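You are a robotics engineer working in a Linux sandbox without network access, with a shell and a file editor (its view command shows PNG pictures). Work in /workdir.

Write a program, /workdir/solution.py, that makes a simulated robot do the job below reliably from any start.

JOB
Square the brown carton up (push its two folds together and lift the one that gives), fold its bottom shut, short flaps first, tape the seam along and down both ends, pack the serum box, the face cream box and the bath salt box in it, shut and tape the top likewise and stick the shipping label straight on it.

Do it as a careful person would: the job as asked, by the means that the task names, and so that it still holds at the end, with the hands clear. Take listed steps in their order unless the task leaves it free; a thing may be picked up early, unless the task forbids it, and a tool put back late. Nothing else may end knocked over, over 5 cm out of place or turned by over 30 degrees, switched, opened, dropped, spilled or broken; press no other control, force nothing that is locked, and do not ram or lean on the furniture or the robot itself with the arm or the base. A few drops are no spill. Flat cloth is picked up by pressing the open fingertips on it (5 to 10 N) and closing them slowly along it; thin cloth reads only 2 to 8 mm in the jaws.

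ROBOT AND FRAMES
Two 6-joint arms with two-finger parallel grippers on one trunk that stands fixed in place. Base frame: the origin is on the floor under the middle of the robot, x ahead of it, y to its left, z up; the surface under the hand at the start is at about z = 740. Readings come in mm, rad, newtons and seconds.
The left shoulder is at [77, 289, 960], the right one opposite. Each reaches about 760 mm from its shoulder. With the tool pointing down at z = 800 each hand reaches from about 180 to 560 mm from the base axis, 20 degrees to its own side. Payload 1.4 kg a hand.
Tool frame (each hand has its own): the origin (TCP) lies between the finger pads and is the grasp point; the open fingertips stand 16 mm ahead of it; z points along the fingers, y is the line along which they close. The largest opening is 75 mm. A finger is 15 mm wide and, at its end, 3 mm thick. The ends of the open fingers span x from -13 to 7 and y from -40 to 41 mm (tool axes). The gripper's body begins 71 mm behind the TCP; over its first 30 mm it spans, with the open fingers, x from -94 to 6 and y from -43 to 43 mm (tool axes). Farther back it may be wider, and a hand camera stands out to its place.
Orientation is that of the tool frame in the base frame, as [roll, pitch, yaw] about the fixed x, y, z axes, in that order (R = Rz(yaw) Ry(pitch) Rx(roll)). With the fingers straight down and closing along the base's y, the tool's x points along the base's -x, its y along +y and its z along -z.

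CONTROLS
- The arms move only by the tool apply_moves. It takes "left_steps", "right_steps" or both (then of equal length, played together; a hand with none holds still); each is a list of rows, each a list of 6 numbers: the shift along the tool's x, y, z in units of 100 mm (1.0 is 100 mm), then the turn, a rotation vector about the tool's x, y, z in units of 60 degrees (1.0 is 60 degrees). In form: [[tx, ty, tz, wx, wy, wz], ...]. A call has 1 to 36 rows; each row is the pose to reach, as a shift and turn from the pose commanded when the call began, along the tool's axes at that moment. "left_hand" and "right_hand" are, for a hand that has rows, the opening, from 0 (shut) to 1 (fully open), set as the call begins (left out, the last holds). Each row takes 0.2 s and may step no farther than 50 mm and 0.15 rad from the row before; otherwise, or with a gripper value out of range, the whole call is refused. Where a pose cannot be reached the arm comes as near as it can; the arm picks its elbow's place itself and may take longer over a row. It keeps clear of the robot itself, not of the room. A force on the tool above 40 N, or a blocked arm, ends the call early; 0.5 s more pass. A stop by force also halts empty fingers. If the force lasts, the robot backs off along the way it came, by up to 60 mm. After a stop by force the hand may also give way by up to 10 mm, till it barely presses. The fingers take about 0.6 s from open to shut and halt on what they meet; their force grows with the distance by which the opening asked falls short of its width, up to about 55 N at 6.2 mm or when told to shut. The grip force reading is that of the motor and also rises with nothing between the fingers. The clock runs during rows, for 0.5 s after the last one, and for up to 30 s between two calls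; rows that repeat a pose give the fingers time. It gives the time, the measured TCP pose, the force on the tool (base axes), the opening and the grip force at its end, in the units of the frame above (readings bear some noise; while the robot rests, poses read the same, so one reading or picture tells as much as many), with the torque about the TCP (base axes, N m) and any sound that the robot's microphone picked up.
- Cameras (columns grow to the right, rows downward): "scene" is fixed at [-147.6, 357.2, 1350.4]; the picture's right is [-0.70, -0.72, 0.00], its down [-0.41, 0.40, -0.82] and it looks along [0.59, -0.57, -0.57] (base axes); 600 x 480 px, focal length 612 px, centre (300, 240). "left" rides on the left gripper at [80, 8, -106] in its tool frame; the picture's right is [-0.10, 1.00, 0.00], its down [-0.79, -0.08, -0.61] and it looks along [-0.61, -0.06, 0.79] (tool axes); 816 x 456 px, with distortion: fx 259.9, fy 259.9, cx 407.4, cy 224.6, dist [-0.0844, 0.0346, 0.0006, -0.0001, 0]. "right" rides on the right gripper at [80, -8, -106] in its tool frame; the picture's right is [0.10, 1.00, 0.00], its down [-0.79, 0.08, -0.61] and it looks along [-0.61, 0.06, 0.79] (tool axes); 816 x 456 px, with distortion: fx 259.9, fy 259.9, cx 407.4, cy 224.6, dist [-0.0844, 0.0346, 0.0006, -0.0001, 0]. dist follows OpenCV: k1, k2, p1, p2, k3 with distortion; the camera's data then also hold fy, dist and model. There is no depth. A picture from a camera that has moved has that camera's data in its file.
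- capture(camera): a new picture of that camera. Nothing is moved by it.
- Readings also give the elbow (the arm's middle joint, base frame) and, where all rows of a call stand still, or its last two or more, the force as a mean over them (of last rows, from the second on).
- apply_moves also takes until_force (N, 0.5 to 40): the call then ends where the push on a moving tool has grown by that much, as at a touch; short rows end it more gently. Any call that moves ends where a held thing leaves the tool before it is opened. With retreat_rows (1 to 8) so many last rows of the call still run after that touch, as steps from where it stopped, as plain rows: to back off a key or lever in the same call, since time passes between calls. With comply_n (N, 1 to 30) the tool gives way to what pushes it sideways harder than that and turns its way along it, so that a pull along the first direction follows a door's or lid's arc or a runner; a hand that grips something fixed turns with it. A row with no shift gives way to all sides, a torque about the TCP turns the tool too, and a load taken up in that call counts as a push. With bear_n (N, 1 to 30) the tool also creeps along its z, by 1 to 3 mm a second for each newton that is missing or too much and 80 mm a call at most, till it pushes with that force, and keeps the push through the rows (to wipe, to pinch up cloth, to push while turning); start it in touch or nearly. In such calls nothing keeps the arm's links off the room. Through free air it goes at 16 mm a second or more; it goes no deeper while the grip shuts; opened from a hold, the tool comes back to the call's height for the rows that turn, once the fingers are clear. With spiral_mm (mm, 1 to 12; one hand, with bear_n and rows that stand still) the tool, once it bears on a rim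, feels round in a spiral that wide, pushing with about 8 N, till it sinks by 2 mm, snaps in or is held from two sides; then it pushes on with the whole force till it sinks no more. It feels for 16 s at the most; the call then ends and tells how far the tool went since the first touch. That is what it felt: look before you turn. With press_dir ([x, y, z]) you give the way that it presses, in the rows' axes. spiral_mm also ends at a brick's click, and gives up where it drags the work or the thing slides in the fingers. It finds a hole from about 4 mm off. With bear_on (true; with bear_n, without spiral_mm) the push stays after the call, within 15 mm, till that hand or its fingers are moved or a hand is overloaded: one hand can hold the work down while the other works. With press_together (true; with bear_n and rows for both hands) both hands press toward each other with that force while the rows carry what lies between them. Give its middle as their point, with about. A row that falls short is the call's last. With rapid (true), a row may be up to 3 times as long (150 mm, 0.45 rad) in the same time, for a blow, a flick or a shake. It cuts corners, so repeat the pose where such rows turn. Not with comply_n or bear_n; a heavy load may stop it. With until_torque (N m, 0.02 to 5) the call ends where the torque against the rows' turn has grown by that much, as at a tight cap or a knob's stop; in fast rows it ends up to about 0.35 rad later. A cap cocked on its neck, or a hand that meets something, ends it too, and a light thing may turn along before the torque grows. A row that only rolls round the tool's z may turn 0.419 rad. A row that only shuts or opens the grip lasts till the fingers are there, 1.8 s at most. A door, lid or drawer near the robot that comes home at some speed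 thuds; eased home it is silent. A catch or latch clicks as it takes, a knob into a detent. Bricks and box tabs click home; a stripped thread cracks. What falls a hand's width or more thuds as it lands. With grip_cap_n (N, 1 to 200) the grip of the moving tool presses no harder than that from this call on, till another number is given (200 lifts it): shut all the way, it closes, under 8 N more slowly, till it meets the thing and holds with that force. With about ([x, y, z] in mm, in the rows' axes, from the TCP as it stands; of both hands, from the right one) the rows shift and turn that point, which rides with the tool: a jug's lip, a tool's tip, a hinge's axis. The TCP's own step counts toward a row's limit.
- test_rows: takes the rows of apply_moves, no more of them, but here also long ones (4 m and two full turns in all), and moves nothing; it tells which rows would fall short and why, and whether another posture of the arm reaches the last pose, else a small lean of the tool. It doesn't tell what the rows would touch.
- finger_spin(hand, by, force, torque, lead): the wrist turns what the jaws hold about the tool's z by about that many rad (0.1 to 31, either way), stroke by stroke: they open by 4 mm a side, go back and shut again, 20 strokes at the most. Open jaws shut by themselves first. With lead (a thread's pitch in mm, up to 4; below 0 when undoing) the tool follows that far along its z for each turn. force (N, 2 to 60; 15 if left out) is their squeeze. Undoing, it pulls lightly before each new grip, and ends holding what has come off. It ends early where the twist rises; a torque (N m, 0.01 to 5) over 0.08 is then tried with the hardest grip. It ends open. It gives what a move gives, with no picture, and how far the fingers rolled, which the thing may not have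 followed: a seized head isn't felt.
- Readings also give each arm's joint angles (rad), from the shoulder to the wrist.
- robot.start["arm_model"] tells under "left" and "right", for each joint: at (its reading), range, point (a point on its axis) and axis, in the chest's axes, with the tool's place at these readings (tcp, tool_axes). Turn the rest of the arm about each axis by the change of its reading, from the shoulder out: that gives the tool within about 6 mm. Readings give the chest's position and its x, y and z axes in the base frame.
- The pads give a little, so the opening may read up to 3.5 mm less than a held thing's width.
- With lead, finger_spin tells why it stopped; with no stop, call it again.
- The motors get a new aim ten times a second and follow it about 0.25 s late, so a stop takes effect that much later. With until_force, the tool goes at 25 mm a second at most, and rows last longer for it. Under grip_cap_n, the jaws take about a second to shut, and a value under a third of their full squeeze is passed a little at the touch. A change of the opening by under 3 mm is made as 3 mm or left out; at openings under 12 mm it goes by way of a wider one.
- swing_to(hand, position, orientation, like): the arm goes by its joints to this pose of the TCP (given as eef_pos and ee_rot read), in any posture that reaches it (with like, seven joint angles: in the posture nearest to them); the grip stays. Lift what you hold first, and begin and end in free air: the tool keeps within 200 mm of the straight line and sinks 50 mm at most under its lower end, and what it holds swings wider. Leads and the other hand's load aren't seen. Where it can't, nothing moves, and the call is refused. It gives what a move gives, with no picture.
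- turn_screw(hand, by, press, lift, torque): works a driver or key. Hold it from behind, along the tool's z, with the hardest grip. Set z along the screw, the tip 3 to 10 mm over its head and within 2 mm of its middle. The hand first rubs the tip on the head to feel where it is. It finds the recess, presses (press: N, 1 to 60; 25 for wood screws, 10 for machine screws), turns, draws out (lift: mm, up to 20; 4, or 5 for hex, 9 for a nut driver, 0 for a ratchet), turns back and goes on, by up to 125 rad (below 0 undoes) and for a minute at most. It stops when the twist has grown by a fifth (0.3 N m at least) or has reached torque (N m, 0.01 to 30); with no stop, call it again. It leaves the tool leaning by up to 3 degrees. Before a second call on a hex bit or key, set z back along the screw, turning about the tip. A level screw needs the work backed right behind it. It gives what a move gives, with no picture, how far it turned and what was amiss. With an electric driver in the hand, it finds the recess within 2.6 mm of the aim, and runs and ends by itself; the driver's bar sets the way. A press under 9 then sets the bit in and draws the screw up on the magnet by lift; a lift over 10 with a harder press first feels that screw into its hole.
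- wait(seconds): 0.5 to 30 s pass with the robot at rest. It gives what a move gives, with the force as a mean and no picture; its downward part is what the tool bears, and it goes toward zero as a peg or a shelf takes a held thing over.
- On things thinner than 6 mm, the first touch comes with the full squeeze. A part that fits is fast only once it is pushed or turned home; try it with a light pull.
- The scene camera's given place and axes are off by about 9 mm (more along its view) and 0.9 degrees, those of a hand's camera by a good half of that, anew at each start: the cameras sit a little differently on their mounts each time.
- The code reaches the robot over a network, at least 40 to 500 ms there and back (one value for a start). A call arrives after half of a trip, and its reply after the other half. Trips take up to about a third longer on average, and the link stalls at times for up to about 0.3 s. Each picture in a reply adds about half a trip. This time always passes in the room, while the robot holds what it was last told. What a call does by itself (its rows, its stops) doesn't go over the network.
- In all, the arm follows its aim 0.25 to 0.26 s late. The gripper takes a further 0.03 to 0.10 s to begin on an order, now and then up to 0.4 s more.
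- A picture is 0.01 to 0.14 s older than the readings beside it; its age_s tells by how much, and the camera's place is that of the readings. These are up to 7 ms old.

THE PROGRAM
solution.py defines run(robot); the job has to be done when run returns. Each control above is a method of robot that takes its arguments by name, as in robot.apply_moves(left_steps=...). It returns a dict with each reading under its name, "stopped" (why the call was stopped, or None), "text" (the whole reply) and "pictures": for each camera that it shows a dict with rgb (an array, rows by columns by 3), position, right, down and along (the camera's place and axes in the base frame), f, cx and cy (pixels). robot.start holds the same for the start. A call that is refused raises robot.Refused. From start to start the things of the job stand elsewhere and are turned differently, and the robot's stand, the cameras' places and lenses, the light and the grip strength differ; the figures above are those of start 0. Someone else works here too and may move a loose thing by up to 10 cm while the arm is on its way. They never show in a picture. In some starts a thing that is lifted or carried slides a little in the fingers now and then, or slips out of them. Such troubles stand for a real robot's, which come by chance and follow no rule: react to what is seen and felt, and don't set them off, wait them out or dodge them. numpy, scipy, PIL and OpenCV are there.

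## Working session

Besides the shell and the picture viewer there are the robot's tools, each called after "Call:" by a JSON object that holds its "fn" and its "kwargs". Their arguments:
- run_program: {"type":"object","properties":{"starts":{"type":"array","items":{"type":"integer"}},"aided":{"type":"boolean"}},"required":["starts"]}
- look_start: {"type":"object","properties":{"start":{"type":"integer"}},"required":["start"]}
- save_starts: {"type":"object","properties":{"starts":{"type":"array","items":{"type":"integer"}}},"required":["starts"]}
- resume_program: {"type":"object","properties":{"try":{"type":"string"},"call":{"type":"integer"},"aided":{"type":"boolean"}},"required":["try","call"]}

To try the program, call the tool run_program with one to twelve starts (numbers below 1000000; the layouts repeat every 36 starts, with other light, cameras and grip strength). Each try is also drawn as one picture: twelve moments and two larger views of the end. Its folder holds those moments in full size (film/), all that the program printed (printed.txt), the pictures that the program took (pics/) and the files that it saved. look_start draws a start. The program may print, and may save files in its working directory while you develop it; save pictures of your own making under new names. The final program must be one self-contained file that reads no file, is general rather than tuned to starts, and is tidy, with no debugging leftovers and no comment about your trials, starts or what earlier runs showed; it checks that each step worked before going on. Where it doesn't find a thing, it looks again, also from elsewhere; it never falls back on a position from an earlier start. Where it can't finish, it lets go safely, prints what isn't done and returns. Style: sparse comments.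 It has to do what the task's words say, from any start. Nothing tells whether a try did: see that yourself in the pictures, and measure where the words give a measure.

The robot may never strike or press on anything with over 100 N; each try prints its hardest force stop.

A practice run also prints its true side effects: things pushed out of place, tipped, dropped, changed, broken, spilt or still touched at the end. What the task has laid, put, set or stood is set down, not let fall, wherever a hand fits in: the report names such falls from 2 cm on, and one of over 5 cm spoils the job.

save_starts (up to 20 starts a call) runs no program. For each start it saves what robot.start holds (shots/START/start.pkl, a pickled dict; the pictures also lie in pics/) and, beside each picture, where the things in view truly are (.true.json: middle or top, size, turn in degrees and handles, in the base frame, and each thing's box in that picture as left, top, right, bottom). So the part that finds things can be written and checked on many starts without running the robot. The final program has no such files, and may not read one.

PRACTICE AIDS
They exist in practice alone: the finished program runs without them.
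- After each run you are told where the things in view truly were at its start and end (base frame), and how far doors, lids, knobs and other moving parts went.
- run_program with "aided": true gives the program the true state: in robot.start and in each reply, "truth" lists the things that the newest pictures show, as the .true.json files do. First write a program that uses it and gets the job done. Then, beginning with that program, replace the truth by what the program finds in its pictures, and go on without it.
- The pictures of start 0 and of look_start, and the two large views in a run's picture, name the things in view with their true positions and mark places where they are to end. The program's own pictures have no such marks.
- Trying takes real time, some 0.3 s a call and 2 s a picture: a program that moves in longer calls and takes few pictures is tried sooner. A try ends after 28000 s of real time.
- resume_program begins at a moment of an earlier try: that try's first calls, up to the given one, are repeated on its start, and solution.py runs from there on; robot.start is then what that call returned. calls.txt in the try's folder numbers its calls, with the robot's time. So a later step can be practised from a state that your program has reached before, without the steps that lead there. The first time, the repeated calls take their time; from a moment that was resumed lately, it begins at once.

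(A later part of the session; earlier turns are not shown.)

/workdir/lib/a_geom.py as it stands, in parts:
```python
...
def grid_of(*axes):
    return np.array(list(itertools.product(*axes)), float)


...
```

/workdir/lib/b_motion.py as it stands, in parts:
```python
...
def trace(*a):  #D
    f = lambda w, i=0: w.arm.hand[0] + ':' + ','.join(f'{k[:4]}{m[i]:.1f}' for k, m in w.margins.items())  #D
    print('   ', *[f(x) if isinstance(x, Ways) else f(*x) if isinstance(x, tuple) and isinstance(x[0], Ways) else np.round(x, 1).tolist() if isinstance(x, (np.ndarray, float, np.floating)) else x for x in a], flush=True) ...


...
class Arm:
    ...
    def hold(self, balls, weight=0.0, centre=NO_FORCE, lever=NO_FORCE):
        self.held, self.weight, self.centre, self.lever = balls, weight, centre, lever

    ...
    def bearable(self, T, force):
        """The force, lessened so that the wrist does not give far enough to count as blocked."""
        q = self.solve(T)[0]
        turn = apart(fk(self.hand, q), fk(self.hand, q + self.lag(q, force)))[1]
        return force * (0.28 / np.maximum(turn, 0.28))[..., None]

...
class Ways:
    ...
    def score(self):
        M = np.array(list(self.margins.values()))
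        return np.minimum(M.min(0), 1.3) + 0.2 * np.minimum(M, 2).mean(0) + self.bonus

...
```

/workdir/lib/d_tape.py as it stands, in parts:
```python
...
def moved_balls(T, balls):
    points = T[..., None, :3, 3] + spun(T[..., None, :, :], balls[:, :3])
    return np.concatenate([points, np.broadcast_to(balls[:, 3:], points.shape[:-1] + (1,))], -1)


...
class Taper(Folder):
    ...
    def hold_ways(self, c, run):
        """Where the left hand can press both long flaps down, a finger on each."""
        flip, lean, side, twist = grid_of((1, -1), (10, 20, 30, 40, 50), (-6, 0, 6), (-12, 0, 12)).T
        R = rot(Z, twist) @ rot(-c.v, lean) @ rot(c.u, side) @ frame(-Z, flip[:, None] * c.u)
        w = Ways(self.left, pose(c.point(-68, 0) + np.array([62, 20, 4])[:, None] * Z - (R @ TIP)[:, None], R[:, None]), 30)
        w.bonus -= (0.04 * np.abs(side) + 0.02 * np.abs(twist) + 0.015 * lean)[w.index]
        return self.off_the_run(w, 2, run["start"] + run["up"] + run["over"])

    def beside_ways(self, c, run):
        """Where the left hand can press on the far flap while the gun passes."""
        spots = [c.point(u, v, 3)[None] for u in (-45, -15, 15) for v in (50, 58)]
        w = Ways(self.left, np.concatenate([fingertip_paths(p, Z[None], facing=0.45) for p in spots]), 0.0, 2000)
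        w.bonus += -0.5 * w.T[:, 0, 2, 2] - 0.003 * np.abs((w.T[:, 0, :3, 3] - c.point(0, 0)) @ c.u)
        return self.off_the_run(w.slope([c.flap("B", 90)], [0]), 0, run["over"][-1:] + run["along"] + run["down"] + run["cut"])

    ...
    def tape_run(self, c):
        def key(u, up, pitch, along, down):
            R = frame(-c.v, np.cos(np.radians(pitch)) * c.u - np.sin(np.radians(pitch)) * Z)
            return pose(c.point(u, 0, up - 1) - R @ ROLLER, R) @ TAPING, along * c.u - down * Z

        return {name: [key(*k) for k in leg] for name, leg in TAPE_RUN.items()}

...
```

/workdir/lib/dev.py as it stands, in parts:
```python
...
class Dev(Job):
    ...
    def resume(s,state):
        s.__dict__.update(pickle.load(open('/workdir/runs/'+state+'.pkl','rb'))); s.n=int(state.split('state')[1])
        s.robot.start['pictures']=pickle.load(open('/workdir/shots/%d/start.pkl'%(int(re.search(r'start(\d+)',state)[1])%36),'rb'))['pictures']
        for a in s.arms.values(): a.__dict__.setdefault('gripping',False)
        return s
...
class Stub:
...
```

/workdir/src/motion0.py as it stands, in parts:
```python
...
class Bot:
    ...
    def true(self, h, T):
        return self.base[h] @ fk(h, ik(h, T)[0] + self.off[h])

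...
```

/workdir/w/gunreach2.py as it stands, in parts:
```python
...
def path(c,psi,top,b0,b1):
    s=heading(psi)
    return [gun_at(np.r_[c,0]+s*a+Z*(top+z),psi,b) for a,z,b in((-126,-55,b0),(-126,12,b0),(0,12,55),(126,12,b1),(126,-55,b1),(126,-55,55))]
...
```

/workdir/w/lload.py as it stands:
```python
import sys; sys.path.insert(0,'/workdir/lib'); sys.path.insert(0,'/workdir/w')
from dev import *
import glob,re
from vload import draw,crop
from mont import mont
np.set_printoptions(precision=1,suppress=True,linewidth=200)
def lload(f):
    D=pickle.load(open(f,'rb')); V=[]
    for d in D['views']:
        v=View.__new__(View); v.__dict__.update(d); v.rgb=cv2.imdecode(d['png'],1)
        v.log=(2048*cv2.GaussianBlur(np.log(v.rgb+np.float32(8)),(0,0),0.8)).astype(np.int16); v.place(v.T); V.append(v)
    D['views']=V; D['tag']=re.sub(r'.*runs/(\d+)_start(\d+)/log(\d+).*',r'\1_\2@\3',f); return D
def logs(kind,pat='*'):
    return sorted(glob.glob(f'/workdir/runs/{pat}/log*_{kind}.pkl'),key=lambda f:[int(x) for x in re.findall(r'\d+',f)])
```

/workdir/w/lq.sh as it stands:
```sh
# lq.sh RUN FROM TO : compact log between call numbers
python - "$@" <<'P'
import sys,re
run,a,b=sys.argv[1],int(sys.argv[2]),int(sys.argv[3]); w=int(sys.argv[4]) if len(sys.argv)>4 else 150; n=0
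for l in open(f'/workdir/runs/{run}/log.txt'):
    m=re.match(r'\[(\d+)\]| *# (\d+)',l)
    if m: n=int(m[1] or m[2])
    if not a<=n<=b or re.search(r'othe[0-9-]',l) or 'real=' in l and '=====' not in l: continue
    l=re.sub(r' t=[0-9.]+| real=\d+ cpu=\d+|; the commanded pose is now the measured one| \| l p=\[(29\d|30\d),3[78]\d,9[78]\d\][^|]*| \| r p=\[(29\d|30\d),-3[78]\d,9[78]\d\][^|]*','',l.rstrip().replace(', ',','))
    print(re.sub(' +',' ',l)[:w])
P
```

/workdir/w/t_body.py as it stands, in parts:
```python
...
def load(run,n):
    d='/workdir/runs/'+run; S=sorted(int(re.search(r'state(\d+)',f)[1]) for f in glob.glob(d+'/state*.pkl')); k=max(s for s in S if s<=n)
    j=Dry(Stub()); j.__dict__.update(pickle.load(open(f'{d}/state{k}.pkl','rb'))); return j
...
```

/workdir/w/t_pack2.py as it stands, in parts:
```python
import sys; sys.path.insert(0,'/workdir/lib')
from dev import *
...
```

```bash
cd /workdir; bash w/lq.sh 091_start23 100 330 170 | grep -v "^ way" | head -120; python - <<'P'
import json,glob
for f in sorted(glob.glob('/workdir/shots/*/pics/*scene.true.json'))[:36]:
    D=json.load(open(f))
    D=D if isinstance(D,list) else D.get('things',D)
    for t in D:
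        if 'leaflet' in t.get('name',''): print(f.split('/')[3],{k:v for k,v in t.items() if k not in('name','box')})
P
```

```text
[105] track Carton [500,-276,-44,15,-2,-4,-3,3] err [4,3,0,1,-1,-4,-3,3] 0.55 157 3
[105] ===== folding its bottom shut
 pair 86 l:reac1.8,trun8.0,cart0.6,room3.4 r:reac1.8,trun6.8,cart2.1,room7.8
[108] confirm [1,1,0] 0.6 62 true [-4,-3,0]
[112] led | l p=[463,-124,967] e=[-1,0,-4]/0 W=[0,1,0] o=0.0 | r p=[386,-313,963] e=[-4,0,-5]/1 W=[0,0,1] o=2.7
[117] track Carton [487,-291,-50,16,2,-1,-9,5] err [7,3,0,1,1,-1,-7,5] 0.59 162 2
 pair 93 l:reac1.8,trun8.0,cart0.3,room3.1 r:reac2.1,trun6.8,cart2.5,room7.8
[120] confirm [-4,1,0] 0.55 62 true [-7,-3,0]
[124] led | l p=[462,-123,966] e=[-1,1,-6]/1 W=[0,0,0] o=0.0 | r p=[386,-313,962] e=[-4,0,-5]/1 W=[0,1,2] o=2.7
[129] track Carton [483,-290,-49,15,1,-1,-7,3] err [6,1,0,0,0,-1,-6,3] 0.54 165 2
 pair 96 l:reac1.8,trun8.0,cart0.3,room3.4 r:reac2.0,trun6.8,cart2.4,room7.8
[132] confirm [-4,4,-1] 0.57 63 true [-6,-1,0]
[136] led | l p=[463,-124,969] e=[0,0,-3]/0 W=[0,0,0] o=0.0 | r p=[386,-313,963] e=[-4,0,-5]/1 W=[0,0,2] o=2.7
[141] track Carton [475,-288,-45,15,2,-2,0,-3] err [-2,-3,1,1,0,-2,1,-3] 0.54 167 2
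[143] confirm [2,0,-1] 0.89 32 true [2,3,-1]
[146] led| r p=[400,-308,968] e=[-3,0,-1]/0 W=[0,0,0] o=2.7
[151] track Carton [459,-261,-51,15,2,-2,-2,0] err [5,1,1,0,1,-2,-2,0] 0.58 168 1
 pair 109 l:reac0.2,trun7.7,flap1.0,room4.8 r:reac0.7,trun13.2,flap0.7,room3.5
[154] confirm [-4,-1,0] 0.53 107 true [-5,-1,-1]
[155] in | l p=[358,-197,940] e=[1,-8,53]/6 W=[2,-5,-12] o=74.9 | r p=[531,-389,936] e=[37,-32,45]/13 W=[-1,3,-12] o=74.1
[156] pinched | l p=[370,-209,945] e=[13,-20,57]/10 W=[0,-2,-11] o=17.5 | r p=[518,-373,904] e=[24,-15,13]/7 W=[-3,2,-4] o=17.1
[162] track Carton [482,-298,-48,6,35,15,-3,1] err [5,1,1,1,1,-3,-2,1] 0.53 172 2
 pair 74 l:reac3.2,trun13.2,cart0.7,room4.9 r:reac1.8,trun6.8,cart3.2,room7.8
[166] confirm [-4,-2,-2] 0.58 93 true [-5,-1,-1]
[170] led | l p=[480,-149,977] e=[1,-5,9]/2 W=[0,1,-1] o=2.7 | r p=[388,-314,965] e=[-2,0,-3]/0 W=[-1,0,1] o=2.7
[175] track Carton [467,-270,-51,3,36,16,-14,-13] err [3,1,0,1,1,-2,-3,0] 0.61 172 1
[177] confirm [-1,0,0] 0.76 59 true [-3,-1,0]
[180] led| r p=[382,-310,965] e=[-4,0,-2]/1 W=[0,0,1] o=2.7
[185] track Carton [457,-263,-51,4,34,16,-13,-13] err [2,0,1,0,-1,-2,0,-1] 0.66 172 1
 pair 107 l:reac0.6,trun6.7,flap0.7,room4.8 r:reac0.8,trun13.2,flap0.8,room3.4
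[188] confirm [0,-1,0] 0.57 136 true [-2,0,-1]
[189] in | l p=[359,-198,886] e=[0,-2,-1]/0 W=[0,1,-2] o=74.5 | r p=[489,-364,888] e=[-5,3,-3]/2 W=[0,-1,-1] o=74.9
 # 190 stopped in row 1 (left hand): the held thing left the tool
[193] pinched | l p=[356,-195,881] e=[-3,1,-7]/1 W=[0,1,-1] o=16.0 | r p=[491,-365,884] e=[-3,2,-7]/1 W=[0,0,0] o=17.5
[199] track Carton [455,-254,-51,-2,97,95,-15,-16] err [3,0,1,1,-2,-4,-3,-3] 0.42 190 5
[201] confirm [-3,-1,-1] 0.91 17 true [-3,0,-1]
[203] flap held | l p=[459,-114,974] e=[0,0,-2]/0 W=[0,1,0] o=2.7
[205] creased | l p=[399,-162,922] e=[-1,1,-2]/1 W=[1,-1,-8] o=2.7
[211] track Carton [450,-252,-50,1,99,97,-12,46] err [0,-1,0,0,0,0,1,-1] 0.47 196 5
[213] confirm [0,3,0] 0.85 24 true [0,1,0]
[215] flap held | l p=[315,-228,976] e=[0,0,-1]/0 W=[-1,1,0] o=2.7
[217] creased | l p=[369,-181,921] e=[-2,1,-3]/0 W=[1,-3,-8] o=2.7
[223] track Carton [454,-253,-50,3,98,96,43,46] err [1,-2,1,1,0,-2,-3,0] 0.49 172 1
[223] ===== taping its bottom
[225] spot gun 50 [318,-723,10] err [4,-3,1] [0.72,40.0,0.44]
[227] gun gripped| r p=[267,-749,761] e=[0,0,-1]/0 W=[0,0,0] o=21.7
[230] confirm [-3,3,-1] 0.61 65 true [-1,2,-1]
[231] halfway | l p=[401,-193,948] e=[-2,-1,0]/0 W=[0,0,-7] o=74.9 | r p=[269,-749,840] e=[2,1,-2]/1 W=[0,0,0] o=21.7
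[232] held | l p=[402,-194,931] e=[0,-2,-1]/1 W=[-1,1,-10] o=26.2 | r p=[269,-750,841] e=[2,0,-1]/1 W=[0,0,0] o=21.7
[234] roller 159 2 -74 beta 85 skew 0 0 F [0,-1,1]
[235] roller 102 2 -64 beta 89 skew 0 0 F [-4,0,-1]
 RETRY the carton is not where the roller meets it
[247] track Sealed [441,-232,-48,0,90,90,90,90] err [0,0,0,-2,-8,-7,37,37] 0.56 138 1
 TRUTH USED
[247] TAPE [0.03,0.0,0.0]
[249] spot gun 50 [317,-722,11] err [4,-4,0] [0.69,39.0,0.45]
[251] gun gripped| r p=[266,-748,759] e=[-1,1,-3]/0 W=[0,0,1] o=21.7
[254] confirm [1,0,0] 0.66 58 true [0,0,0]
[255] halfway | l p=[387,-175,944] e=[-2,-1,-5]/1 W=[0,0,-6] o=74.9 | r p=[268,-749,839] e=[1,0,-3]/0 W=[-1,0,0] o=21.7
[256] held | l p=[385,-172,934] e=[-4,1,1]/0 W=[0,-1,-12] o=26.6 | r p=[268,-749,839] e=[1,0,-3]/0 W=[-1,0,0] o=21.7
[258] roller 160 2 -71 beta 85 skew 0 0 F [0,0,0]
[259] roller 121 1 -68 beta 86 skew 0 0 F [-5,0,1]
[260] heard: rip roller 121 1 -21 beta 85 skew 0 0 F [-5,0,0]
[261] heard: rip roller 44 0 14 beta 87 skew 0 0 F [-1,0,-8]
[264] beside | l p=[454,-144,928] e=[-1,2,-4]/1 W=[0,0,-12] o=0.0 | r p=[491,-278,1129] e=[1,-1,0]/1 W=[0,1,-8] o=21.7
[266] heard: rip,rip,rip,rip roller -141 1 -12 beta 37 skew 0 0 F [1,1,0]
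[267] heard: rip roller -122 -7 -12 beta 36 skew -1 1 F [6,2,-1]
[268] heard: rip roller -121 -1 -80 beta 37 skew -1 -1 F [6,1,-2]
 # 269 heard: snap
[269] heard: snap roller -168 2 26 beta 60 skew 0 -1 F [0,0,0]
[276] spot gun 50 [315,-722,11] err [3,-4,0] [0.69,39.0,0.46]
[279] track Sealed [446,-234,-46,0,90,90,90,90] err [-1,-2,-1,-2,-8,-8,0,0] 0.56 148 1
[279] TAPE [1.0,1.0,0.0]
[279] ===== turning it upright
 lying [460.0,-270.0,-65.0] 1.2
[282] confirm [0,4,1] 0.54 74 true [0,2,1]
[284] pinch | l p=[324,-177,872] e=[1,-1,2]/1 W=[3,-3,0] o=0.0 | r p=[486,-364,863] e=[0,2,-3]/0 W=[-6,3,1] o=0.0
[285] lying | l p=[403,-154,873] e=[-3,1,-4]/1 W=[2,-4,1] o=0.0 | r p=[496,-385,875] e=[-3,4,-4]/1 W=[-2,3,0] o=0.0
[289] track Lying [473,-269,-66,-2,-2,2,2,0] err [1,-2,0,0,-1,2,2,-1] 0.71 137 1
[291] confirm [-2,3,1] 0.63 47 true [-1,2,0]
[293] gripped| r p=[387,-325,923] e=[5,0,11]/2 W=[-1,-1,-2] o=3.0
[294] stands| r p=[519,-229,899] e=[0,-1,0]/1 W=[0,1,-3] o=2.7
[299] track Carton [453,-258,-51,-3,-3,0,0,0] err [3,0,0,-1,-2,0,-1,-1] 0.63 139 1
[299] ===== packing the boxes
 pair 69 l:reac4.1,trun12.6,cart1.7,room2.3 r:reac1.7,trun6.3,cart3.2,room4.8
[302] confirm [-4,1,0] 0.62 63 true [-3,0,0]
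[306] led | l p=[507,-182,895] e=[-1,-2,1]/1 W=[0,0,0] o=2.7 | r p=[392,-317,892] e=[-1,-1,-2]/0 W=[-1,0,1] o=3.0
 TRUE lying True
[311] track Carton [466,-307,-61,1,108,108,106,110] err None 0.06 140 4
 TRUE lying True
[315] track Carton [548,-153,-96,-2,9,103,112,39] err None 0.12 220 4
 TRUE lying True
[318] track Carton [274,-152,-90,-1,-9,111,-6,84] err None 0.11 228 4
 RETRY the carton is not to be seen
 # 320 heard: thud
[324] spot bath salt box 130 [337,8,40] err [-2,1,-2] [0.67,42.0,1.15]
[327] track Carton [562,-230,-26,-2,-2,-1,-14,-12] err None 0.07 124 4
```

```bash
cd /workdir; cat lib/d_tape.py; grep -hE "roller 1[0-9][0-9] .*beta 8" runs/089_start*/log.txt | grep -v rip | awk '{print $1,$3,$4,$5,$12,$13,$14,$15}' | paste - - | head -30;  grep -hE " held " runs/089_start*/log.txt | cut -c1-90
```

```text
from c_flaps import *


# ---------------------------------------------------------------- the tape gun

ROLLER = np.array([141.5, -50.5, 29.0])
GUN_BALLS = np.array([[141.5, -50.5, 29, 24], [118, -26, 29, 26], [-45, -17, 29, 21], [-90, -17, 29, 21], [-138, -17, 29, 21]] +
                     [[*(26 * heading(a) + [36.5, 9, 29]), 32] for a in range(0, 360, 72)])
# The roller's way in legs of (along the carton, height over the rim, pitch of the handle, push along, push down).
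TAPE_RUN = dict(near=[(160, -70, 85, 0, 0)],
                start=[(131, -69, 85, 0, 0), (125.5, -68, 85, -4, 0), (125.5, -66, 85, -5, -0.5)],
                up=[(125.5, -22, 85, -5, -1)],
                over=[(125.5, -10, 85, -1.5, -1), (125, 6, 85, -1, -1), (120, 18, 85, -0.5, -0.5), (108, 18, 85, -0.5, 0), (103, 14, 85, -0.5, 5),
                      (45, 15, 88, -0.5, 8)],
                along=[(5, 15, 78, 0, 8), (-30, 15, 68, 0, 8), (-65, 15, 54, 0, 8), (-100, 15, 42, 0, 7), (-110, 15, 40, 0, 5), (-120, 15, 39, -1, 2.5),
                       (-133, 13, 38, -1, 0), (-134, -10, 37, 0, 0)],
                end=[(-125.5, -12, 37, 3, 0.5), (-125.5, -15, 37, 5, 0.5)],
                down=[(-125.5, -78, 37, 5, 0.5)],
                cut=[(-125.5, -79, 45, 5, 0.5), (-125.5, -73, 53, 4, 0), (-140, -62, 55, 0, 0), (-165, -45, 55, 0, 0), (-170, 25, 60, 0, 0)])


def gun_grasp(flipped=1, along=-55.0, tilt=25.0, lean=0.0):
    return pose(np.multiply.outer(along, X) + [0, -17, 22], rot(X, lean) @ rot(Y, -tilt) @ frame(-Z, -X) @ rot(Z, 180 * flipped))


def moved_balls(T, balls):
    points = T[..., None, :3, 3] + spun(T[..., None, :, :], balls[:, :3])
    return np.concatenate([points, np.broadcast_to(balls[:, 3:], points.shape[:-1] + (1,))], -1)


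TAPING = gun_grasp()
HOLDING = 12.5
CARRYING = grid_of((0, 1), (-55, -80), (0, 15, 30), (0, -12, -24))


class Taper(Folder):
    def carry_ways(self, places):
        """Ways to grasp the gun where it lies and to let it go at each of the places."""
        up, down = placed(self.places["gun"]) @ gun_grasp(*CARRYING.T), placed(places)[:, None] @ gun_grasp(*CARRYING.T[:3])
        T = np.stack(np.broadcast_arrays(up, down), 2).reshape(-1, 2, 4, 4)
        w = Ways(self.right, np.concatenate([T, T @ pose([0, 0, -70])], 1), 46, len(T))
        w.bonus = -0.5 * np.abs(dot(w.T[:, 0, :3, 2], heading(self.places["gun"][2])) - 0.2) + 0.04 * CARRYING[w.index % len(CARRYING), 3]
        return w.clear("room", self.things("gun", "flat carton"), 20)

    def parking(self):
        """A place for the gun, away from the work, where the hand can take it the way that it tapes."""
        now = self.places["gun"]
        P = grid_of(np.arange(max(self.edge + 75, 330), 540, 30), np.arange(now[1] - 80, -520, 30), range(0, 80, 10))
        T = placed(P) @ TAPING
        w = Ways(self.right, np.stack([T, T @ pose([0, 0, -70])], 1), 46, len(P)).clear("room", self.things("gun", "flat carton"), 20)
        balls = moved_balls(placed(P), GUN_BALLS)
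        margin = np.min([w.by_group(len(P), 1), self.carry_ways(P).by_group(len(P), len(CARRYING)), clearance(balls, self.things("gun")) / 20], 0)
        best = np.argmax(np.minimum(margin, 1.1) - 0.002 * np.maximum((balls[..., 1] + balls[..., 3]).max(1), -640) + 0.05 * np.minimum(margin, 2))
        trace('parking', P[best], margin[best])  #D
        return P[best]

    def return_gun(self):
        """Puts the gun back where it lay, or as near to there as the hand reaches."""
        steps = grid_of((0, -14, -26), (0, 14, 26), (0, -9, -18, 9))
        steps = steps[np.linalg.norm(steps[:, :2], axis=1) < 32]
        margin = self.carry_ways(self.gun_home + steps).by_group(len(steps), len(CARRYING))
        self.move_gun(self.gun_home + steps[np.argmax(np.minimum(margin, 0.8) - np.linalg.norm(steps, axis=1) / 100)])

    def take_gun(self, *style):
        grasp, at = gun_grasp(*style[:3]), lambda: placed(self.places["gun"]) @ gun_grasp(*style)
        self.approach("gun", lambda: self.reach("right", at() @ pose([0, 0, -70]), 46), ["right"], 18)
        T, D = at(), inv(grasp)
        self.go(mm=20, right=[T @ pose([0, 0, -45]), T])
        width = self.grip("right", 200, 3)
        self.show('gun gripped')  #D
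        if not 15 < width < 28:
            raise Failed("the gun is not in the hand")
        self.grasp, self.gun_place = grasp, self.places.pop("gun")
        self.right.hold(moved_balls(D, GUN_BALLS), 4.2, put(D, [10, 0, 25]), put(D, ROLLER))
        self.right.width = 24.0
        self.go(mm=25, right=shifted(T, 80 * Z))

    def put_gun(self, place):
        T = placed(place) @ self.grasp
        self.travel(self.around(), right=shifted(T, 70 * Z))
        self.go(mm=14, hold=1, right=[shifted(T, 12 * Z), (T, -2 * Z)])
        self.right.release()
        self.places["gun"] = place
        self.go(rows=2, right=T)
        self.go(grips=dict(right=46), hold=2)
        self.go(right=T @ pose([0, 0, -70]))

    def drop_check(self):
        """After a mishap with the gun: lays it down, or finds it if it has left the hand."""
        if len(self.right.held) and self.right.opening > 15:
            return self.put_gun(self.gun_place)
        if len(self.right.held):
            gun = self.right.at @ inv(self.grasp)
            self.places["gun"] = np.r_[gun[:2, 3], bearing(gun[:3, 0])]
            self.right.release()
            self.withdraw()
        self.locate("gun")

    def move_gun(self, place):
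        def act():
            w = self.carry_ways(place[None])
            w.best()
            self.take_gun(*CARRYING[w.index[0]])
            self.put_gun(place)

        def review():
            if len(self.right.held) or not self.glimpse("gun", "right"):
                self.drop_check()

        there = lambda p: np.linalg.norm(p[:2] - place[:2]) < 18 and abs(wrap(p[2] - place[2])) < 7
        self.persist(act, review, lambda: there(self.places["gun"]))

    def off_the_run(self, w, key, run):
        """Scores the left hand's ways by their distance from the gun and from the right arm."""
        T, forces = (np.array(part) for part in zip(*run))
        w.pressing(-HOLDING * Z, [key])
        told = self.left.told(w.T[:, key], self.left.bearable(w.T[:, key], -HOLDING * Z))
        w.margins["arm"] = (np.min([ball_gap(told, one) for one in self.right.told(T, forces)], 0) - 36) / 18
        balls = w.balls[:, key].copy()
        balls[:, -3:, 3] += [20, 40, 40]
        w.margins["gun"] = (np.min([ball_gap(balls, one) for one in moved_balls(T @ inv(TAPING), GUN_BALLS)], 0) - 5) / 22
        return w.clear("room", self.room(), 25)

    def hold_ways(self, c, run):
        """Where the left hand can press both long flaps down, a finger on each."""
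        flip, lean, side, twist = grid_of((1, -1), (10, 20, 30, 40, 50), (-6, 0, 6), (-12, 0, 12)).T
        R = rot(Z, twist) @ rot(-c.v, lean) @ rot(c.u, side) @ frame(-Z, flip[:, None] * c.u)
        w = Ways(self.left, pose(c.point(-68, 0) + np.array([62, 20, 4])[:, None] * Z - (R @ TIP)[:, None], R[:, None]), 30)
        w.bonus -= (0.04 * np.abs(side) + 0.02 * np.abs(twist) + 0.015 * lean)[w.index]
        return self.off_the_run(w, 2, run["start"] + run["up"] + run["over"])

    def beside_ways(self, c, run):
        """Where the left hand can press on the far flap while the gun passes."""
        spots = [c.point(u, v, 3)[None] for u in (-45, -15, 15) for v in (50, 58)]
        w = Ways(self.left, np.concatenate([fingertip_paths(p, Z[None], facing=0.45) for p in spots]), 0.0, 2000)
        w.bonus += -0.5 * w.T[:, 0, 2, 2] - 0.003 * np.abs((w.T[:, 0, :3, 3] - c.point(0, 0)) @ c.u)
        return self.off_the_run(w.slope([c.flap("B", 90)], [0]), 0, run["over"][-1:] + run["along"] + run["down"] + run["cut"])

    def tape_margin(self, c):
        run = self.tape_run(c)
        reach = self.right.solve(np.array([T for leg in run.values() for T, _ in leg]))[1].min()
        return min(reach / 0.4, self.beside_ways(c, run).margin() - 0.25)

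    def tape_run(self, c):
        def key(u, up, pitch, along, down):
            R = frame(-c.v, np.cos(np.radians(pitch)) * c.u - np.sin(np.radians(pitch)) * Z)
            return pose(c.point(u, 0, up - 1) - R @ ROLLER, R) @ TAPING, along * c.u - down * Z

        return {name: [key(*k) for k in leg] for name, leg in TAPE_RUN.items()}

    def lay_tape(self):
        """While the left hand holds the flaps shut, the gun rolls up one end wall, along the seam and down the other."""
        c = self.carton
        run = self.tape_run(c)
        (above, halfway, down), (press,) = self.hold_ways(c, run).best(), self.beside_ways(c, run).best()
        self.approach_carton(lambda: self.travel(self.around(), dict(left=75), left=above), ["left"])
        self.go(mm=10, left=[(blend(above, halfway, 0.5), NO_FORCE), (halfway, -7 * Z)])
        self.show('halfway')  #D
        self.go(rows=3, grips=dict(left=26), left=(down, self.left.bearable(down, -HOLDING * Z)))
        self.show('held')  #D
        if self.left.at[2, 3] > down[2, 3] + 12:
            raise Failed("the flaps do not go down")
        self.carton = Sealed(c.state, c.rim)
        self.travel(self.around(), right=run["near"][0][0])
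        aside = self.roll(run["near"])[1] * -Z
        aside += self.roll(run["start"], aside)[1] @ c.u * c.u
        if abs(aside @ c.u) > 22:
            raise Failed("the carton is not where the roller meets it")
        heard = self.roll(run["up"], aside)[0]
        if "rip" not in heard:
            raise Failed("the tape does not take")
        self.roll(run["over"], aside)
        self.go(mm=14, left=[down, shifted(down, 30 * Z)])
        self.go(grips=dict(left=0), left=shifted(press, 30 * Z))
        self.go(mm=12, rows=3, left=[press, (press, self.left.bearable(press, -HOLDING * Z))])
        self.show('beside')  #D
        aside = aside * [1, 1, 0]
        aside -= self.roll(run["along"], aside)[1] * Z
        aside += self.roll(run["end"], aside)[1] @ c.u * c.u
        self.rolled_down = "rip" in self.roll(run["down"], aside)[0]
        self.roll(run["cut"], aside)
        self.go(left=[press, shifted(press, 35 * Z)])

    def roll(self, leg, aside=0.0):
        """Runs a leg of the roller's way. Gives what was heard, and how far the roller ends from its aim."""
        self.heard = ""
        self.go(mm=10, right=[(shifted(T, aside), force) for T, force in leg])
        self.roller(self.heard)  #D
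        return self.heard, put(self.right.at, self.right.lever) - put(self.right.goal, self.right.lever)

    def check_tape(self):
        """Looks whether the flaps are shut, and how far the tape runs."""
        rim, creased = self.carton.rim, dict(L=90, R=90, F=48, B=48)
        views = self.track(Carton(self.carton.state, rim, **creased), rise=50, swings=(0, 100))
        self.carton = follow(views, Sealed(self.carton.state, rim), 15, 4)[0]
        seam, *ends = self.carton.tape_shares(views)
        self.tape_seen(views, seam, ends)  #D
        self.taped = not seam < 0.5 if self.rolled_down else seam > 0.75 and ends[0] > 0.6
        if not seam > 0.12:
            self.carton = follow(views, Carton(self.carton.state, rim, **creased), 15, 4)[0]

    def tape(self):
        def act():
            if not len(self.right.held):
                if not isinstance(self.carton, Sealed):
                    self.centre(self.tape_margin)
                T = placed(self.places["gun"]) @ TAPING
                if self.right.solve(np.array([T, T @ pose([0, 0, -70])]))[1].min() < 0.08:
                    self.move_gun(self.parking())
                self.take_gun()
            self.lay_tape()
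            self.put_gun(self.gun_place)

        def review():
            if len(self.right.held) or not self.glimpse("gun", "right"):
                self.back_off()
                self.drop_check()
            self.check_tape()

        self.taped = self.rolled_down = False
        self.persist(act, review, lambda: self.taped)

    def back_off(self):
        """Takes the gun off the carton, or else straight up."""
        if len(self.right.held) and self.right.opening > 15:
            at = self.right.at
            off = put(at, self.right.lever) - self.carton.point(0, 0, -150) if self.carton else 999 * Z
            with contextlib.suppress(Stopped):
                self.go(mm=12, right=[at, shifted(at, 45 * unit(off) if np.linalg.norm(off[:2]) < 190 else 20 * Z)])
[307] 157 2 -74 [0, -1, 1] 	[308] 123 1 -65 [-5, 0, 1] 
[340] 157 1 -72 [0, 0, 0] 	[341] 122 0 -68 [-5, -1, 1] 
[370] 157 3 -74 [0, -1, 1] 	[371] 123 -1 -63 [-5, 0, 0] 
[622] 157 3 -73 [0, 0, 1] 	[654] 158 3 -69 [0, 0, 0] 
[686] 156 2 -75 [0, -1, 1] 	[322] 158 4 -73 [0, -1, 1] 
[323] 121 -1 -65 [-5, 0, 0] 	[354] 159 1 -75 [0, -1, 1] 
[355] 124 0 -65 [-5, -1, 1] 	[356] 125 -1 -17 [-5, 0, 0] 
[378] 156 1 -73 [0, -1, 1] 	[379] 126 -1 -63 [-5, 0, 0] 
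[380] 126 -1 -21 [-5, 0, 1] 	[228] 157 1 -73 [0, 0, 1] 
[229] 119 2 -63 [-4, 0, 0] 	[251] 160 3 -76 [0, -1, 2] 
[252] 120 1 -62 [-5, 0, 0] 	[285] 157 2 -73 [0, -1, 0] 
[286] 125 1 -66 [-5, -1, 1] 	[202] 157 1 -73 [0, -1, 1] 
[203] 120 0 -66 [-5, 0, 1] 	[416] 162 3 -67 [0, 0, -1] 
[192] 159 2 -68 [0, 0, -1] 	[193] 119 -1 -71 [-5, -1, 1] 
   # 33 stopped in row 5 (right hand): the held thing left the tool; the commanded pose is
    RETRY stopped in row 5 (right hand): the held thing left the tool; the commanded pose 
   # 57 stopped in row 3 (right hand): the held thing left the tool; the commanded pose is
   # 58 stopped (right hand): the held thing left the tool; the commanded pose is now the 
    RETRY stopped in row 3 (right hand): the held thing left the tool; the commanded pose 
   # 263 stopped in row 1 (left hand): the held thing left the tool; the commanded pose is
[275] t=604.5 flap held | l p=[470,-81,974] e=[0,-1,-1]/0 W=[-1,2,0] o=2.5 | r p=[300,-381
[287] t=633.1 flap held | l p=[336,-190,978] e=[1,0,0]/0 W=[0,1,0] o=2.5 | r p=[299,-380,9
[305] t=669.7 held | l p=[406,-155,931] e=[-4,2,-3]/1 W=[0,0,-13] o=25.8 | r p=[273,-745,8
[338] t=748.9 held | l p=[394,-152,932] e=[-15,5,-2]/3 W=[3,-2,-15] o=26.8 | r p=[280,-744
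[368] t=812.3 held | l p=[402,-140,932] e=[-15,9,-2]/3 W=[3,-2,-15] o=26.8 | r p=[282,-743
[534] t=1187.7 flap held | l p=[453,-65,902] e=[0,0,0]/0 W=[0,0,0] o=2.5 | r p=[298,-381,9
[547] t=1213.7 flap held | l p=[421,-97,891] e=[1,0,-3]/0 W=[-3,2,1] o=2.5 | r p=[299,-379
[560] t=1237.9 flap held | l p=[417,-99,892] e=[1,0,-1]/0 W=[-2,1,1] o=2.5 | r p=[300,-380
[573] t=1262.1 flap held | l p=[325,-184,902] e=[1,1,-2]/0 W=[-1,1,1] o=2.8 | r p=[298,-38
[590] t=1300.9 held | l p=[389,-155,881] e=[-14,-6,20]/4 W=[4,-2,-19] o=28.0 | r p=[283,-7
[620] t=1357.3 held | l p=[403,-148,857] e=[-2,4,-2]/1 W=[0,-1,-13] o=26.5 | r p=[287,-741
[652] t=1432.6 held | l p=[389,-142,857] e=[-14,10,-3]/4 W=[3,-3,-16] o=26.8 | r p=[293,-7
[684] t=1507.5 held | l p=[391,-144,856] e=[-13,9,-3]/4 W=[3,-3,-16] o=27.2 | r p=[295,-73
[291] t=651.6 flap held | l p=[459,-81,977] e=[0,0,0]/0 W=[-1,1,0] o=2.6 | r p=[299,-380,9
[303] t=683.0 flap held | l p=[324,-188,977] e=[0,0,-1]/1 W=[0,1,0] o=2.6 | r p=[301,-381,
[320] t=727.1 held | l p=[405,-150,929] e=[-6,3,-5]/1 W=[0,0,-13] o=25.2 | r p=[305,-755,8
[352] t=807.5 held | l p=[397,-153,929] e=[-14,6,-5]/3 W=[2,-1,-14] o=27.0 | r p=[304,-755
[376] t=861.4 held | l p=[359,-87,932] e=[-16,10,-3]/4 W=[2,-2,-15] o=26.9 | r p=[302,-754
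[147] t=360.7 flap held | l p=[466,-90,975] e=[0,-1,-2]/0 W=[-2,2,1] o=2.6 | r p=[301,-381
[159] t=390.7 flap held | l p=[335,-198,977] e=[1,0,-1]/0 W=[-1,1,0] o=2.6 | r p=[301,-380
[226] t=535.5 held | l p=[403,-156,930] e=[-4,1,-4]/1 W=[0,0,-13] o=25.7 | r p=[313,-716,8
   # 369 stopped in row 1 (right hand): the held thing left the tool; the commanded pose i
[382] t=902.8 flap held | l p=[444,-69,902] e=[0,0,0]/0 W=[-1,1,1] o=2.6 | r p=[297,-380,9
[395] t=929.8 flap held | l p=[412,-101,893] e=[2,0,-1]/0 W=[-2,2,1] o=2.6 | r p=[299,-379
[408] t=955.3 flap held | l p=[409,-103,891] e=[1,0,-2]/0 W=[-2,2,1] o=2.6 | r p=[299,-379
[421] t=980.7 flap held | l p=[406,-101,892] e=[2,-1,-1]/0 W=[-3,2,1] o=2.6 | r p=[299,-38
   # 160 stopped in row 1 (left hand): the held thing left the tool; the commanded pose is
[173] t=356.7 flap held | l p=[432,-101,978] e=[0,2,1]/0 W=[2,-2,-1] o=2.6 | r p=[299,-380
[185] t=384.9 flap held | l p=[320,-223,978] e=[1,-1,0]/0 W=[-1,1,1] o=2.6 | r p=[299,-379
[249] t=502.2 held | l p=[376,-181,936] e=[-5,-1,2]/1 W=[1,0,-14] o=26.4 | r p=[375,-659,8
[283] t=566.3 held | l p=[374,-168,935] e=[-8,7,1]/2 W=[2,-2,-15] o=26.1 | r p=[381,-356,1
[192] t=445.7 flap held | l p=[429,-137,974] e=[-1,0,-1]/0 W=[0,0,0] o=2.8 | r p=[301,-380
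[205] t=472.9 flap held | l p=[290,-236,976] e=[1,1,-2]/0 W=[0,1,0] o=2.8 | r p=[299,-380,
   # 148 stopped in row 1 (right hand): the held thing left the tool; the commanded pose i
[160] t=362.0 flap held | l p=[453,-127,976] e=[0,0,-1]/0 W=[0,0,0] o=2.7 | r p=[301,-380,
[172] t=392.5 flap held | l p=[305,-223,976] e=[-1,1,-2]/0 W=[1,-1,0] o=2.7 | r p=[300,-37
[200] t=453.7 held | l p=[386,-177,931] e=[-1,2,-3]/1 W=[0,0,-13] o=25.2 | r p=[269,-707,8
   # 299 stopped in row 2 (left hand): the held thing left the tool; the commanded pose is
    RETRY stopped in row 2 (left hand): the held thing left the tool; the commanded pose i
[360] t=824.2 flap held | l p=[444,-91,904] e=[0,0,1]/0 W=[0,0,0] o=2.7 | r p=[298,-379,97
[373] t=849.1 flap held | l p=[411,-116,894] e=[0,1,0]/0 W=[0,0,0] o=2.7 | r p=[302,-381,9
[387] t=876.4 flap held | l p=[305,-205,900] e=[-1,0,0]/1 W=[0,0,0] o=2.7 | r p=[301,-380,
[414] t=937.2 held | l p=[388,-177,857] e=[2,2,-3]/1 W=[-1,0,-12] o=25.2 | r p=[275,-707,8
   # 128 stopped in row 1 (right hand): the held thing left the tool; the commanded pose i
[144] t=326.6 flap held | l p=[476,-89,976] e=[-1,0,-1]/0 W=[0,0,0] o=2.6 | r p=[296,-380,
[157] t=360.1 flap held | l p=[340,-190,977] e=[1,-1,0]/0 W=[-1,2,1] o=2.5 | r p=[298,-380
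[190] t=448.4 held | l p=[399,-143,931] e=[-5,4,-3]/1 W=[1,-1,-13] o=26.1 | r p=[314,-606,
   # 359 stopped in row 1 (right hand): the held thing left the tool; the commanded pose i
[372] t=884.6 flap held | l p=[433,-66,903] e=[0,0,-1]/0 W=[0,0,0] o=2.5 | r p=[301,-381,9
[392] t=930.9 flap held | l p=[410,-89,893] e=[0,0,-1]/0 W=[0,0,0] o=2.5 | r p=[300,-380,9
[409] t=969.5 flap held | l p=[409,-92,898] e=[2,1,2]/1 W=[0,0,0] o=2.5 | r p=[299,-380,98
[428] t=1011.8 flap held | l p=[396,-90,891] e=[4,2,-2]/0 W=[-3,2,1] o=2.7 | r p=[298,-379
```

```bash
cd /workdir/w; cat > t_x.py <<'P'
import sys,pickle,cv2,numpy as np
sys.path.insert(0,'/workdir/lib'); from dev import *
for st in ('091_start17/state122','091_start17/state146','091_start23/state225','091_start23/state249'):
    j=Dev(Stub()).resume(st); c=j.carton
    print(st,R0(c.state),'stand',j.stand)
    D=inv(TAPING); j.right.hold(moved_balls(D, GUN_BALLS), 4.2, put(D, [10, 0, 25]), put(D, ROLLER))
    grid=grid_of((1, -1), (10, 20, 30, 40, 50), (-6, 0, 6), (-12, 0, 12))
    run=j.tape_run(c); w=j.hold_ways(c,run)
    for i in range(min(7,len(w.T))): trace(grid[w.index[i]],round(w.score()[i],2),np.linalg.norm(j.left.bearable(w.T[i,2],-20*Z)),(w,i))
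    w=j.beside_ways(c,run)
    for i in range(2): trace('beside',round(w.score()[i],2),np.linalg.norm(j.left.bearable(w.T[i,0],-20*Z)),(w,i))
P
python t_x.py; grep -h -B3 "blocked" ../runs/089_start*/log.txt | grep -E "blocked|held|halfway|creased" | cut -c1-130 | head -30
```

```text
091_start17/state122 [473, -222, -46, 3, 90, 91, 46, 46] stand [ 470. -218.  -48.]
    [-1.0, 50.0, 0.0, 0.0] 0.4 10.1 l:reac4.1,trun9.8,arm8.7,gun3.7,room7.1
    [-1.0, 50.0, 0.0, 12.0] 0.2 10.4 l:reac3.8,trun8.5,arm8.7,gun3.5,room7.1
    [-1.0, 50.0, 6.0, 0.0] 0.2 10.3 l:reac4.0,trun9.1,arm8.7,gun3.6,room7.0
    [-1.0, 50.0, 0.0, -12.0] 0.2 10.2 l:reac4.1,trun11.4,arm8.5,gun3.5,room7.1
    [-1.0, 50.0, -6.0, 0.0] 0.1 10.1 l:reac4.2,trun10.4,arm8.7,gun3.6,room7.0
    [-1.0, 50.0, 6.0, 12.0] 0.1 10.9 l:reac3.5,trun8.0,arm8.6,gun3.5,room7.0
    [-1.0, 50.0, -6.0, -12.0] -0.0 10.4 l:reac4.0,trun12.1,arm8.5,gun3.5,room7.0
    beside 1.3 12.9 l:reac2.1,trun13.2,slop1.6,arm2.1,gun1.1,room3.9
    beside 1.3 13.7 l:reac1.2,trun13.2,slop1.6,arm1.7,gun1.0,room4.1
091_start17/state146 [463, -198, -44, 1, 88, 90, 52, 53] stand [ 470. -218.  -48.]
    [-1.0, 40.0, 0.0, 0.0] 0.8 12.0 l:reac2.8,trun9.9,arm7.6,gun3.7,room7.1
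    [-1.0, 40.0, 0.0, 12.0] 0.7 12.3 l:reac2.0,trun8.7,arm7.4,gun3.3,room7.1
    [-1.0, 40.0, 6.0, 0.0] 0.6 12.3 l:reac2.3,trun9.3,arm7.4,gun3.6,room7.0
    [-1.0, 40.0, 0.0, -12.0] 0.6 12.0 l:reac2.8,trun11.3,arm7.5,gun3.3,room7.1
    [-1.0, 40.0, -6.0, 0.0] 0.6 11.9 l:reac2.9,trun10.5,arm7.7,gun3.6,room7.0
    [-1.0, 40.0, -6.0, -12.0] 0.4 12.2 l:reac2.7,trun12.0,arm7.5,gun3.2,room7.0
    [-1.0, 40.0, 6.0, -12.0] 0.3 11.9 l:reac2.8,trun10.7,arm7.6,gun3.4,room7.0
    beside 1.6 14.8 l:reac2.4,trun13.2,slop1.6,arm2.3,gun1.2,room4.7
    beside 1.5 14.2 l:reac2.4,trun13.2,slop1.7,arm1.7,gun1.2,room4.1
091_start23/state225 [454, -253, -50, 3, 98, 96, 43, 46] stand [ 458. -258.  -51.]
    [-1.0, 50.0, 0.0, 0.0] 0.4 10.1 l:reac3.8,trun9.3,arm8.8,gun3.7,room6.2
    [-1.0, 50.0, 0.0, 12.0] 0.2 10.3 l:reac3.0,trun7.9,arm8.7,gun3.5,room6.6
    [-1.0, 50.0, 6.0, 0.0] 0.2 10.2 l:reac3.4,trun8.6,arm8.7,gun3.6,room6.3
    [-1.0, 50.0, 0.0, -12.0] 0.2 10.1 l:reac3.8,trun10.9,arm8.5,gun3.5,room6.0
    [-1.0, 50.0, -6.0, 0.0] 0.2 10.0 l:reac3.9,trun9.9,arm8.7,gun3.6,room6.1
    [-1.0, 50.0, 6.0, 12.0] 0.1 10.8 l:reac1.9,trun7.4,arm8.5,gun3.5,room6.6
    [-1.0, 50.0, -6.0, -12.0] -0.0 10.3 l:reac3.3,trun11.7,arm8.5,gun3.5,room6.1
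    beside 0.8 12.7 l:reac0.8,trun13.2,slop1.5,arm1.4,gun0.6,room3.7
    beside 0.8 12.0 l:reac1.7,trun13.2,slop1.5,arm1.8,gun0.8,room3.0
091_start23/state249 [440, -232, -48, 2, 96, 95, 53, 52] stand [ 458. -258.  -51.]
    [-1.0, 40.0, -6.0, 0.0] 0.6 11.7 l:reac1.3,trun9.8,arm7.7,gun3.6,room6.4
    [-1.0, 40.0, 0.0, 0.0] 0.5 11.9 l:reac1.0,trun9.2,arm7.5,gun3.7,room6.4
    [-1.0, 40.0, 0.0, -12.0] 0.4 11.8 l:reac1.1,trun10.8,arm7.5,gun3.3,room6.4
    [-1.0, 50.0, 0.0, 0.0] 0.3 10.2 l:reac4.2,trun8.1,arm8.7,gun3.7,room6.2
    [-1.0, 40.0, 6.0, -12.0] 0.3 11.8 l:reac1.2,trun10.0,arm7.6,gun3.4,room6.4
    [-1.0, 40.0, -6.0, 12.0] 0.2 11.7 l:reac1.2,trun8.4,arm7.7,gun3.4,room6.4
    [-1.0, 50.0, 0.0, 12.0] 0.2 10.5 l:reac3.9,trun6.6,arm8.6,gun3.5,room6.4
    beside 1.6 13.8 l:reac2.1,trun13.2,slop1.6,arm2.2,gun1.2,room4.8
    beside 1.4 13.6 l:reac2.7,trun13.2,slop1.5,arm1.8,gun1.2,room4.5
[287] t=633.1 flap held | l p=[336,-190,978] e=[1,0,0]/0 W=[0,1,0] o=2.5 | r p=[299,-380,978] e=[-1,0,-2]/0 W=[0,0,2] o=0.0
   # 288 stopped in row 19 (left hand): the arm was blocked; the commanded pose is now the measured one
   # 346 stopped in row 6 (left hand): the arm was blocked; the commanded pose is now the measured one
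    RETRY stopped in row 6 (left hand): the arm was blocked; the commanded pose is now the measured one
[159] t=390.7 flap held | l p=[335,-198,977] e=[1,0,-1]/0 W=[-1,1,0] o=2.6 | r p=[301,-380,976] e=[1,0,-4]/0 W=[0,0,3] o=0.0
   # 160 stopped in row 20 (left hand): the arm was blocked; the commanded pose is now the measured one
[177] t=432.5 halfway | l p=[406,-166,946] e=[-1,-1,-2]/1 W=[0,0,-7] o=74.9 | r p=[312,-719,840] e=[2,2,-2]/1 W=[-1,0,0] o=21.8
   # 178 stopped in row 3 (left hand): the arm was blocked (hand on something outside); the commanded pose is now the measured one
    RETRY stopped in row 3 (left hand): the arm was blocked (hand on something outside); the commanded pose is now the measured on
   # 183 stopped in row 5 (right hand): the arm was blocked (forearm on something outside); the commanded pose is now the measured
[201] t=483.2 halfway | l p=[405,-161,946] e=[-4,2,-2]/1 W=[0,-1,-7] o=74.9 | r p=[311,-717,840] e=[2,2,-2]/1 W=[-1,0,0] o=21.8
   # 202 stopped in row 3 (left hand): the arm was blocked (hand on something outside); the commanded pose is now the measured one
    RETRY stopped in row 3 (left hand): the arm was blocked (hand on something outside); the commanded pose is now the measured on
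   # 207 stopped in row 5 (right hand): the arm was blocked (forearm on something outside); the commanded pose is now the measured
[382] t=902.8 flap held | l p=[444,-69,902] e=[0,0,0]/0 W=[-1,1,1] o=2.6 | r p=[297,-380,978] e=[-3,0,-2]/1 W=[0,0,2] o=0.0
   # 383 stopped in row 18 (left hand): the arm was blocked; the commanded pose is now the measured one left hand out of reach, ap
[395] t=929.8 flap held | l p=[412,-101,893] e=[2,0,-1]/0 W=[-2,2,1] o=2.6 | r p=[299,-379,978] e=[-1,1,-2]/1 W=[0,0,1] o=0.0
   # 396 stopped in row 12 (left hand): the arm was blocked; the commanded pose is now the measured one left hand out of reach, ap
[408] t=955.3 flap held | l p=[409,-103,891] e=[1,0,-2]/0 W=[-2,2,1] o=2.6 | r p=[299,-379,978] e=[-1,1,-2]/1 W=[0,0,1] o=0.0
   # 409 stopped in row 12 (left hand): the arm was blocked; the commanded pose is now the measured one left hand out of reach, ap
[421] t=980.7 flap held | l p=[406,-101,892] e=[2,-1,-1]/0 W=[-3,2,1] o=2.6 | r p=[299,-380,980] e=[-1,0,0]/1 W=[0,0,0] o=0.0
   # 422 stopped in row 11 (left hand): the arm was blocked; the commanded pose is now the measured one left hand out of reach, ap
   # 98 stopped in row 22 (right hand): the arm was blocked; the commanded pose is now the measured one the right forearm leant on
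    AGAIN stopped in row 22 (right hand): the arm was blocked; the commanded pose is now the measured one
   # 132 stopped in row 11 (right hand): the arm was blocked; the commanded pose is now the measured one the right forearm leant o
    RETRY stopped in row 11 (right hand): the arm was blocked; the commanded pose is now the measured one
   # 138 stopped in row 4 (right hand): the arm was blocked; the commanded pose is now the measured one the right forearm leant on
    RETRY stopped in row 4 (right hand): the arm was blocked; the commanded pose is now the measured one
   # 143 stopped in row 5 (right hand): the arm was blocked (forearm on something outside); the commanded pose is now the measured
    RETRY stopped in row 5 (right hand): the arm was blocked (forearm on something outside); the commanded pose is now the measure
```

```bash
cd /workdir/w; cat t_ends.py; python - <<'P'
import glob
print(glob.glob('/workdir/runs/091_start17/log*_tape.pkl'),glob.glob('/workdir/runs/089_start*/log*_tape.pkl'))
P
grep -h TAPE ../runs/089_start*/log.txt
```

```text
from lload import *
def wall_image(v,c,s):
    vs,ds=np.arange(-80,80,.5),np.arange(-25,100,.5)
    P=c.point(0,0)+np.where(ds>0,114,114+ds)[:,None,None]*s*c.u+vs[None,:,None]*c.v-np.maximum(ds,0)[:,None,None]*Z
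    im=pick_pixels(v.rgb,v.project(P))[...,::-1].copy(); im[~v.shows(P,c.model(c.state)[1])]//=4
    for d in range(0,100,10): im[int((d+25)*2),:12 if d%50 else 30]=255
    return cv2.convertScaleAbs(im,alpha=1.4)
if __name__=='__main__':
    ims=[];lab=[]
    for f in [f for p in sys.argv[1:] for f in (glob.glob('/workdir/runs/'+p) if 'pkl' in p else logs('tape',p))]:
        D=lload(f); c=Sealed(D['p'],D['carton'].rim)
        for s in (-1,1):
            v=max(D['views'],key=lambda v:s*unit(v.eye-c.point(114*s,0,-30))@c.u); ims.append(wall_image(v,c,s)[::2,::2] if 'half' in os.environ else wall_image(v,c,s)); lab.append(D['tag'][4:]+' '+'LR'[s>0])
    mont(ims,8 if 'half' in os.environ else 4,'a.png',1.0,lab)
['/workdir/runs/091_start17/log144_tape.pkl', '/workdir/runs/091_start17/log176_tape.pkl'] ['/workdir/runs/089_start9/log214_tape.pkl', '/workdir/runs/089_start14/log367_tape.pkl', '/workdir/runs/089_start14/log343_tape.pkl', '/workdir/runs/089_start14/log391_tape.pkl', '/workdir/runs/089_start17/log217_tape.pkl', '/workdir/runs/089_start17/log250_tape.pkl', '/workdir/runs/089_start17/log193_tape.pkl', '/workdir/runs/089_start11/log643_tape.pkl', '/workdir/runs/089_start11/log329_tape.pkl', '/workdir/runs/089_start11/log601_tape.pkl', '/workdir/runs/089_start11/log675_tape.pkl', '/workdir/runs/089_start11/log359_tape.pkl', '/workdir/runs/089_start11/log707_tape.pkl', '/workdir/runs/089_start11/log392_tape.pkl', '/workdir/runs/089_start32/log240_tape.pkl', '/workdir/runs/089_start32/log306_tape.pkl', '/workdir/runs/089_start32/log270_tape.pkl', '/workdir/runs/089_start32/log218_tape.pkl', '/workdir/runs/089_start6/log224_tape.pkl', '/workdir/runs/089_start6/log437_tape.pkl']
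[329] TAPE [0.81, 1.0, 0.0]
[359] TAPE [0.81, 1.0, 0.0]
[392] TAPE [1.0, 1.0, 0.0]
[601] TAPE [0.0, 0.0, 0.0]
[643] TAPE [0.81, 0.33, 0.67]
[675] TAPE [0.83, 0.83, 0.67]
[707] TAPE [0.81, 0.5, 1.0]
[343] TAPE [0.82, 1.0, 0.0]
[367] TAPE [0.73, 0.0, 0.0]
[391] TAPE [0.95, 0.67, 0.0]
[193] TAPE [0.02, 0.0, 0.0]
[217] TAPE [0.02, 0.0, 0.0]
[250] TAPE [0.86, 1.0, 0.0]
[218] TAPE [0.02, 0.0, 0.0]
[240] TAPE [0.02, 0.0, 0.0]
[270] TAPE [0.29, 0.0, 0.0]
[306] TAPE [0.71, 0.5, 0.0]
[224] TAPE [1.0, 1.0, 0.0]
[437] TAPE [0.86, 1.0, 0.17]
[214] TAPE [0.95, nan, 0.0]
```

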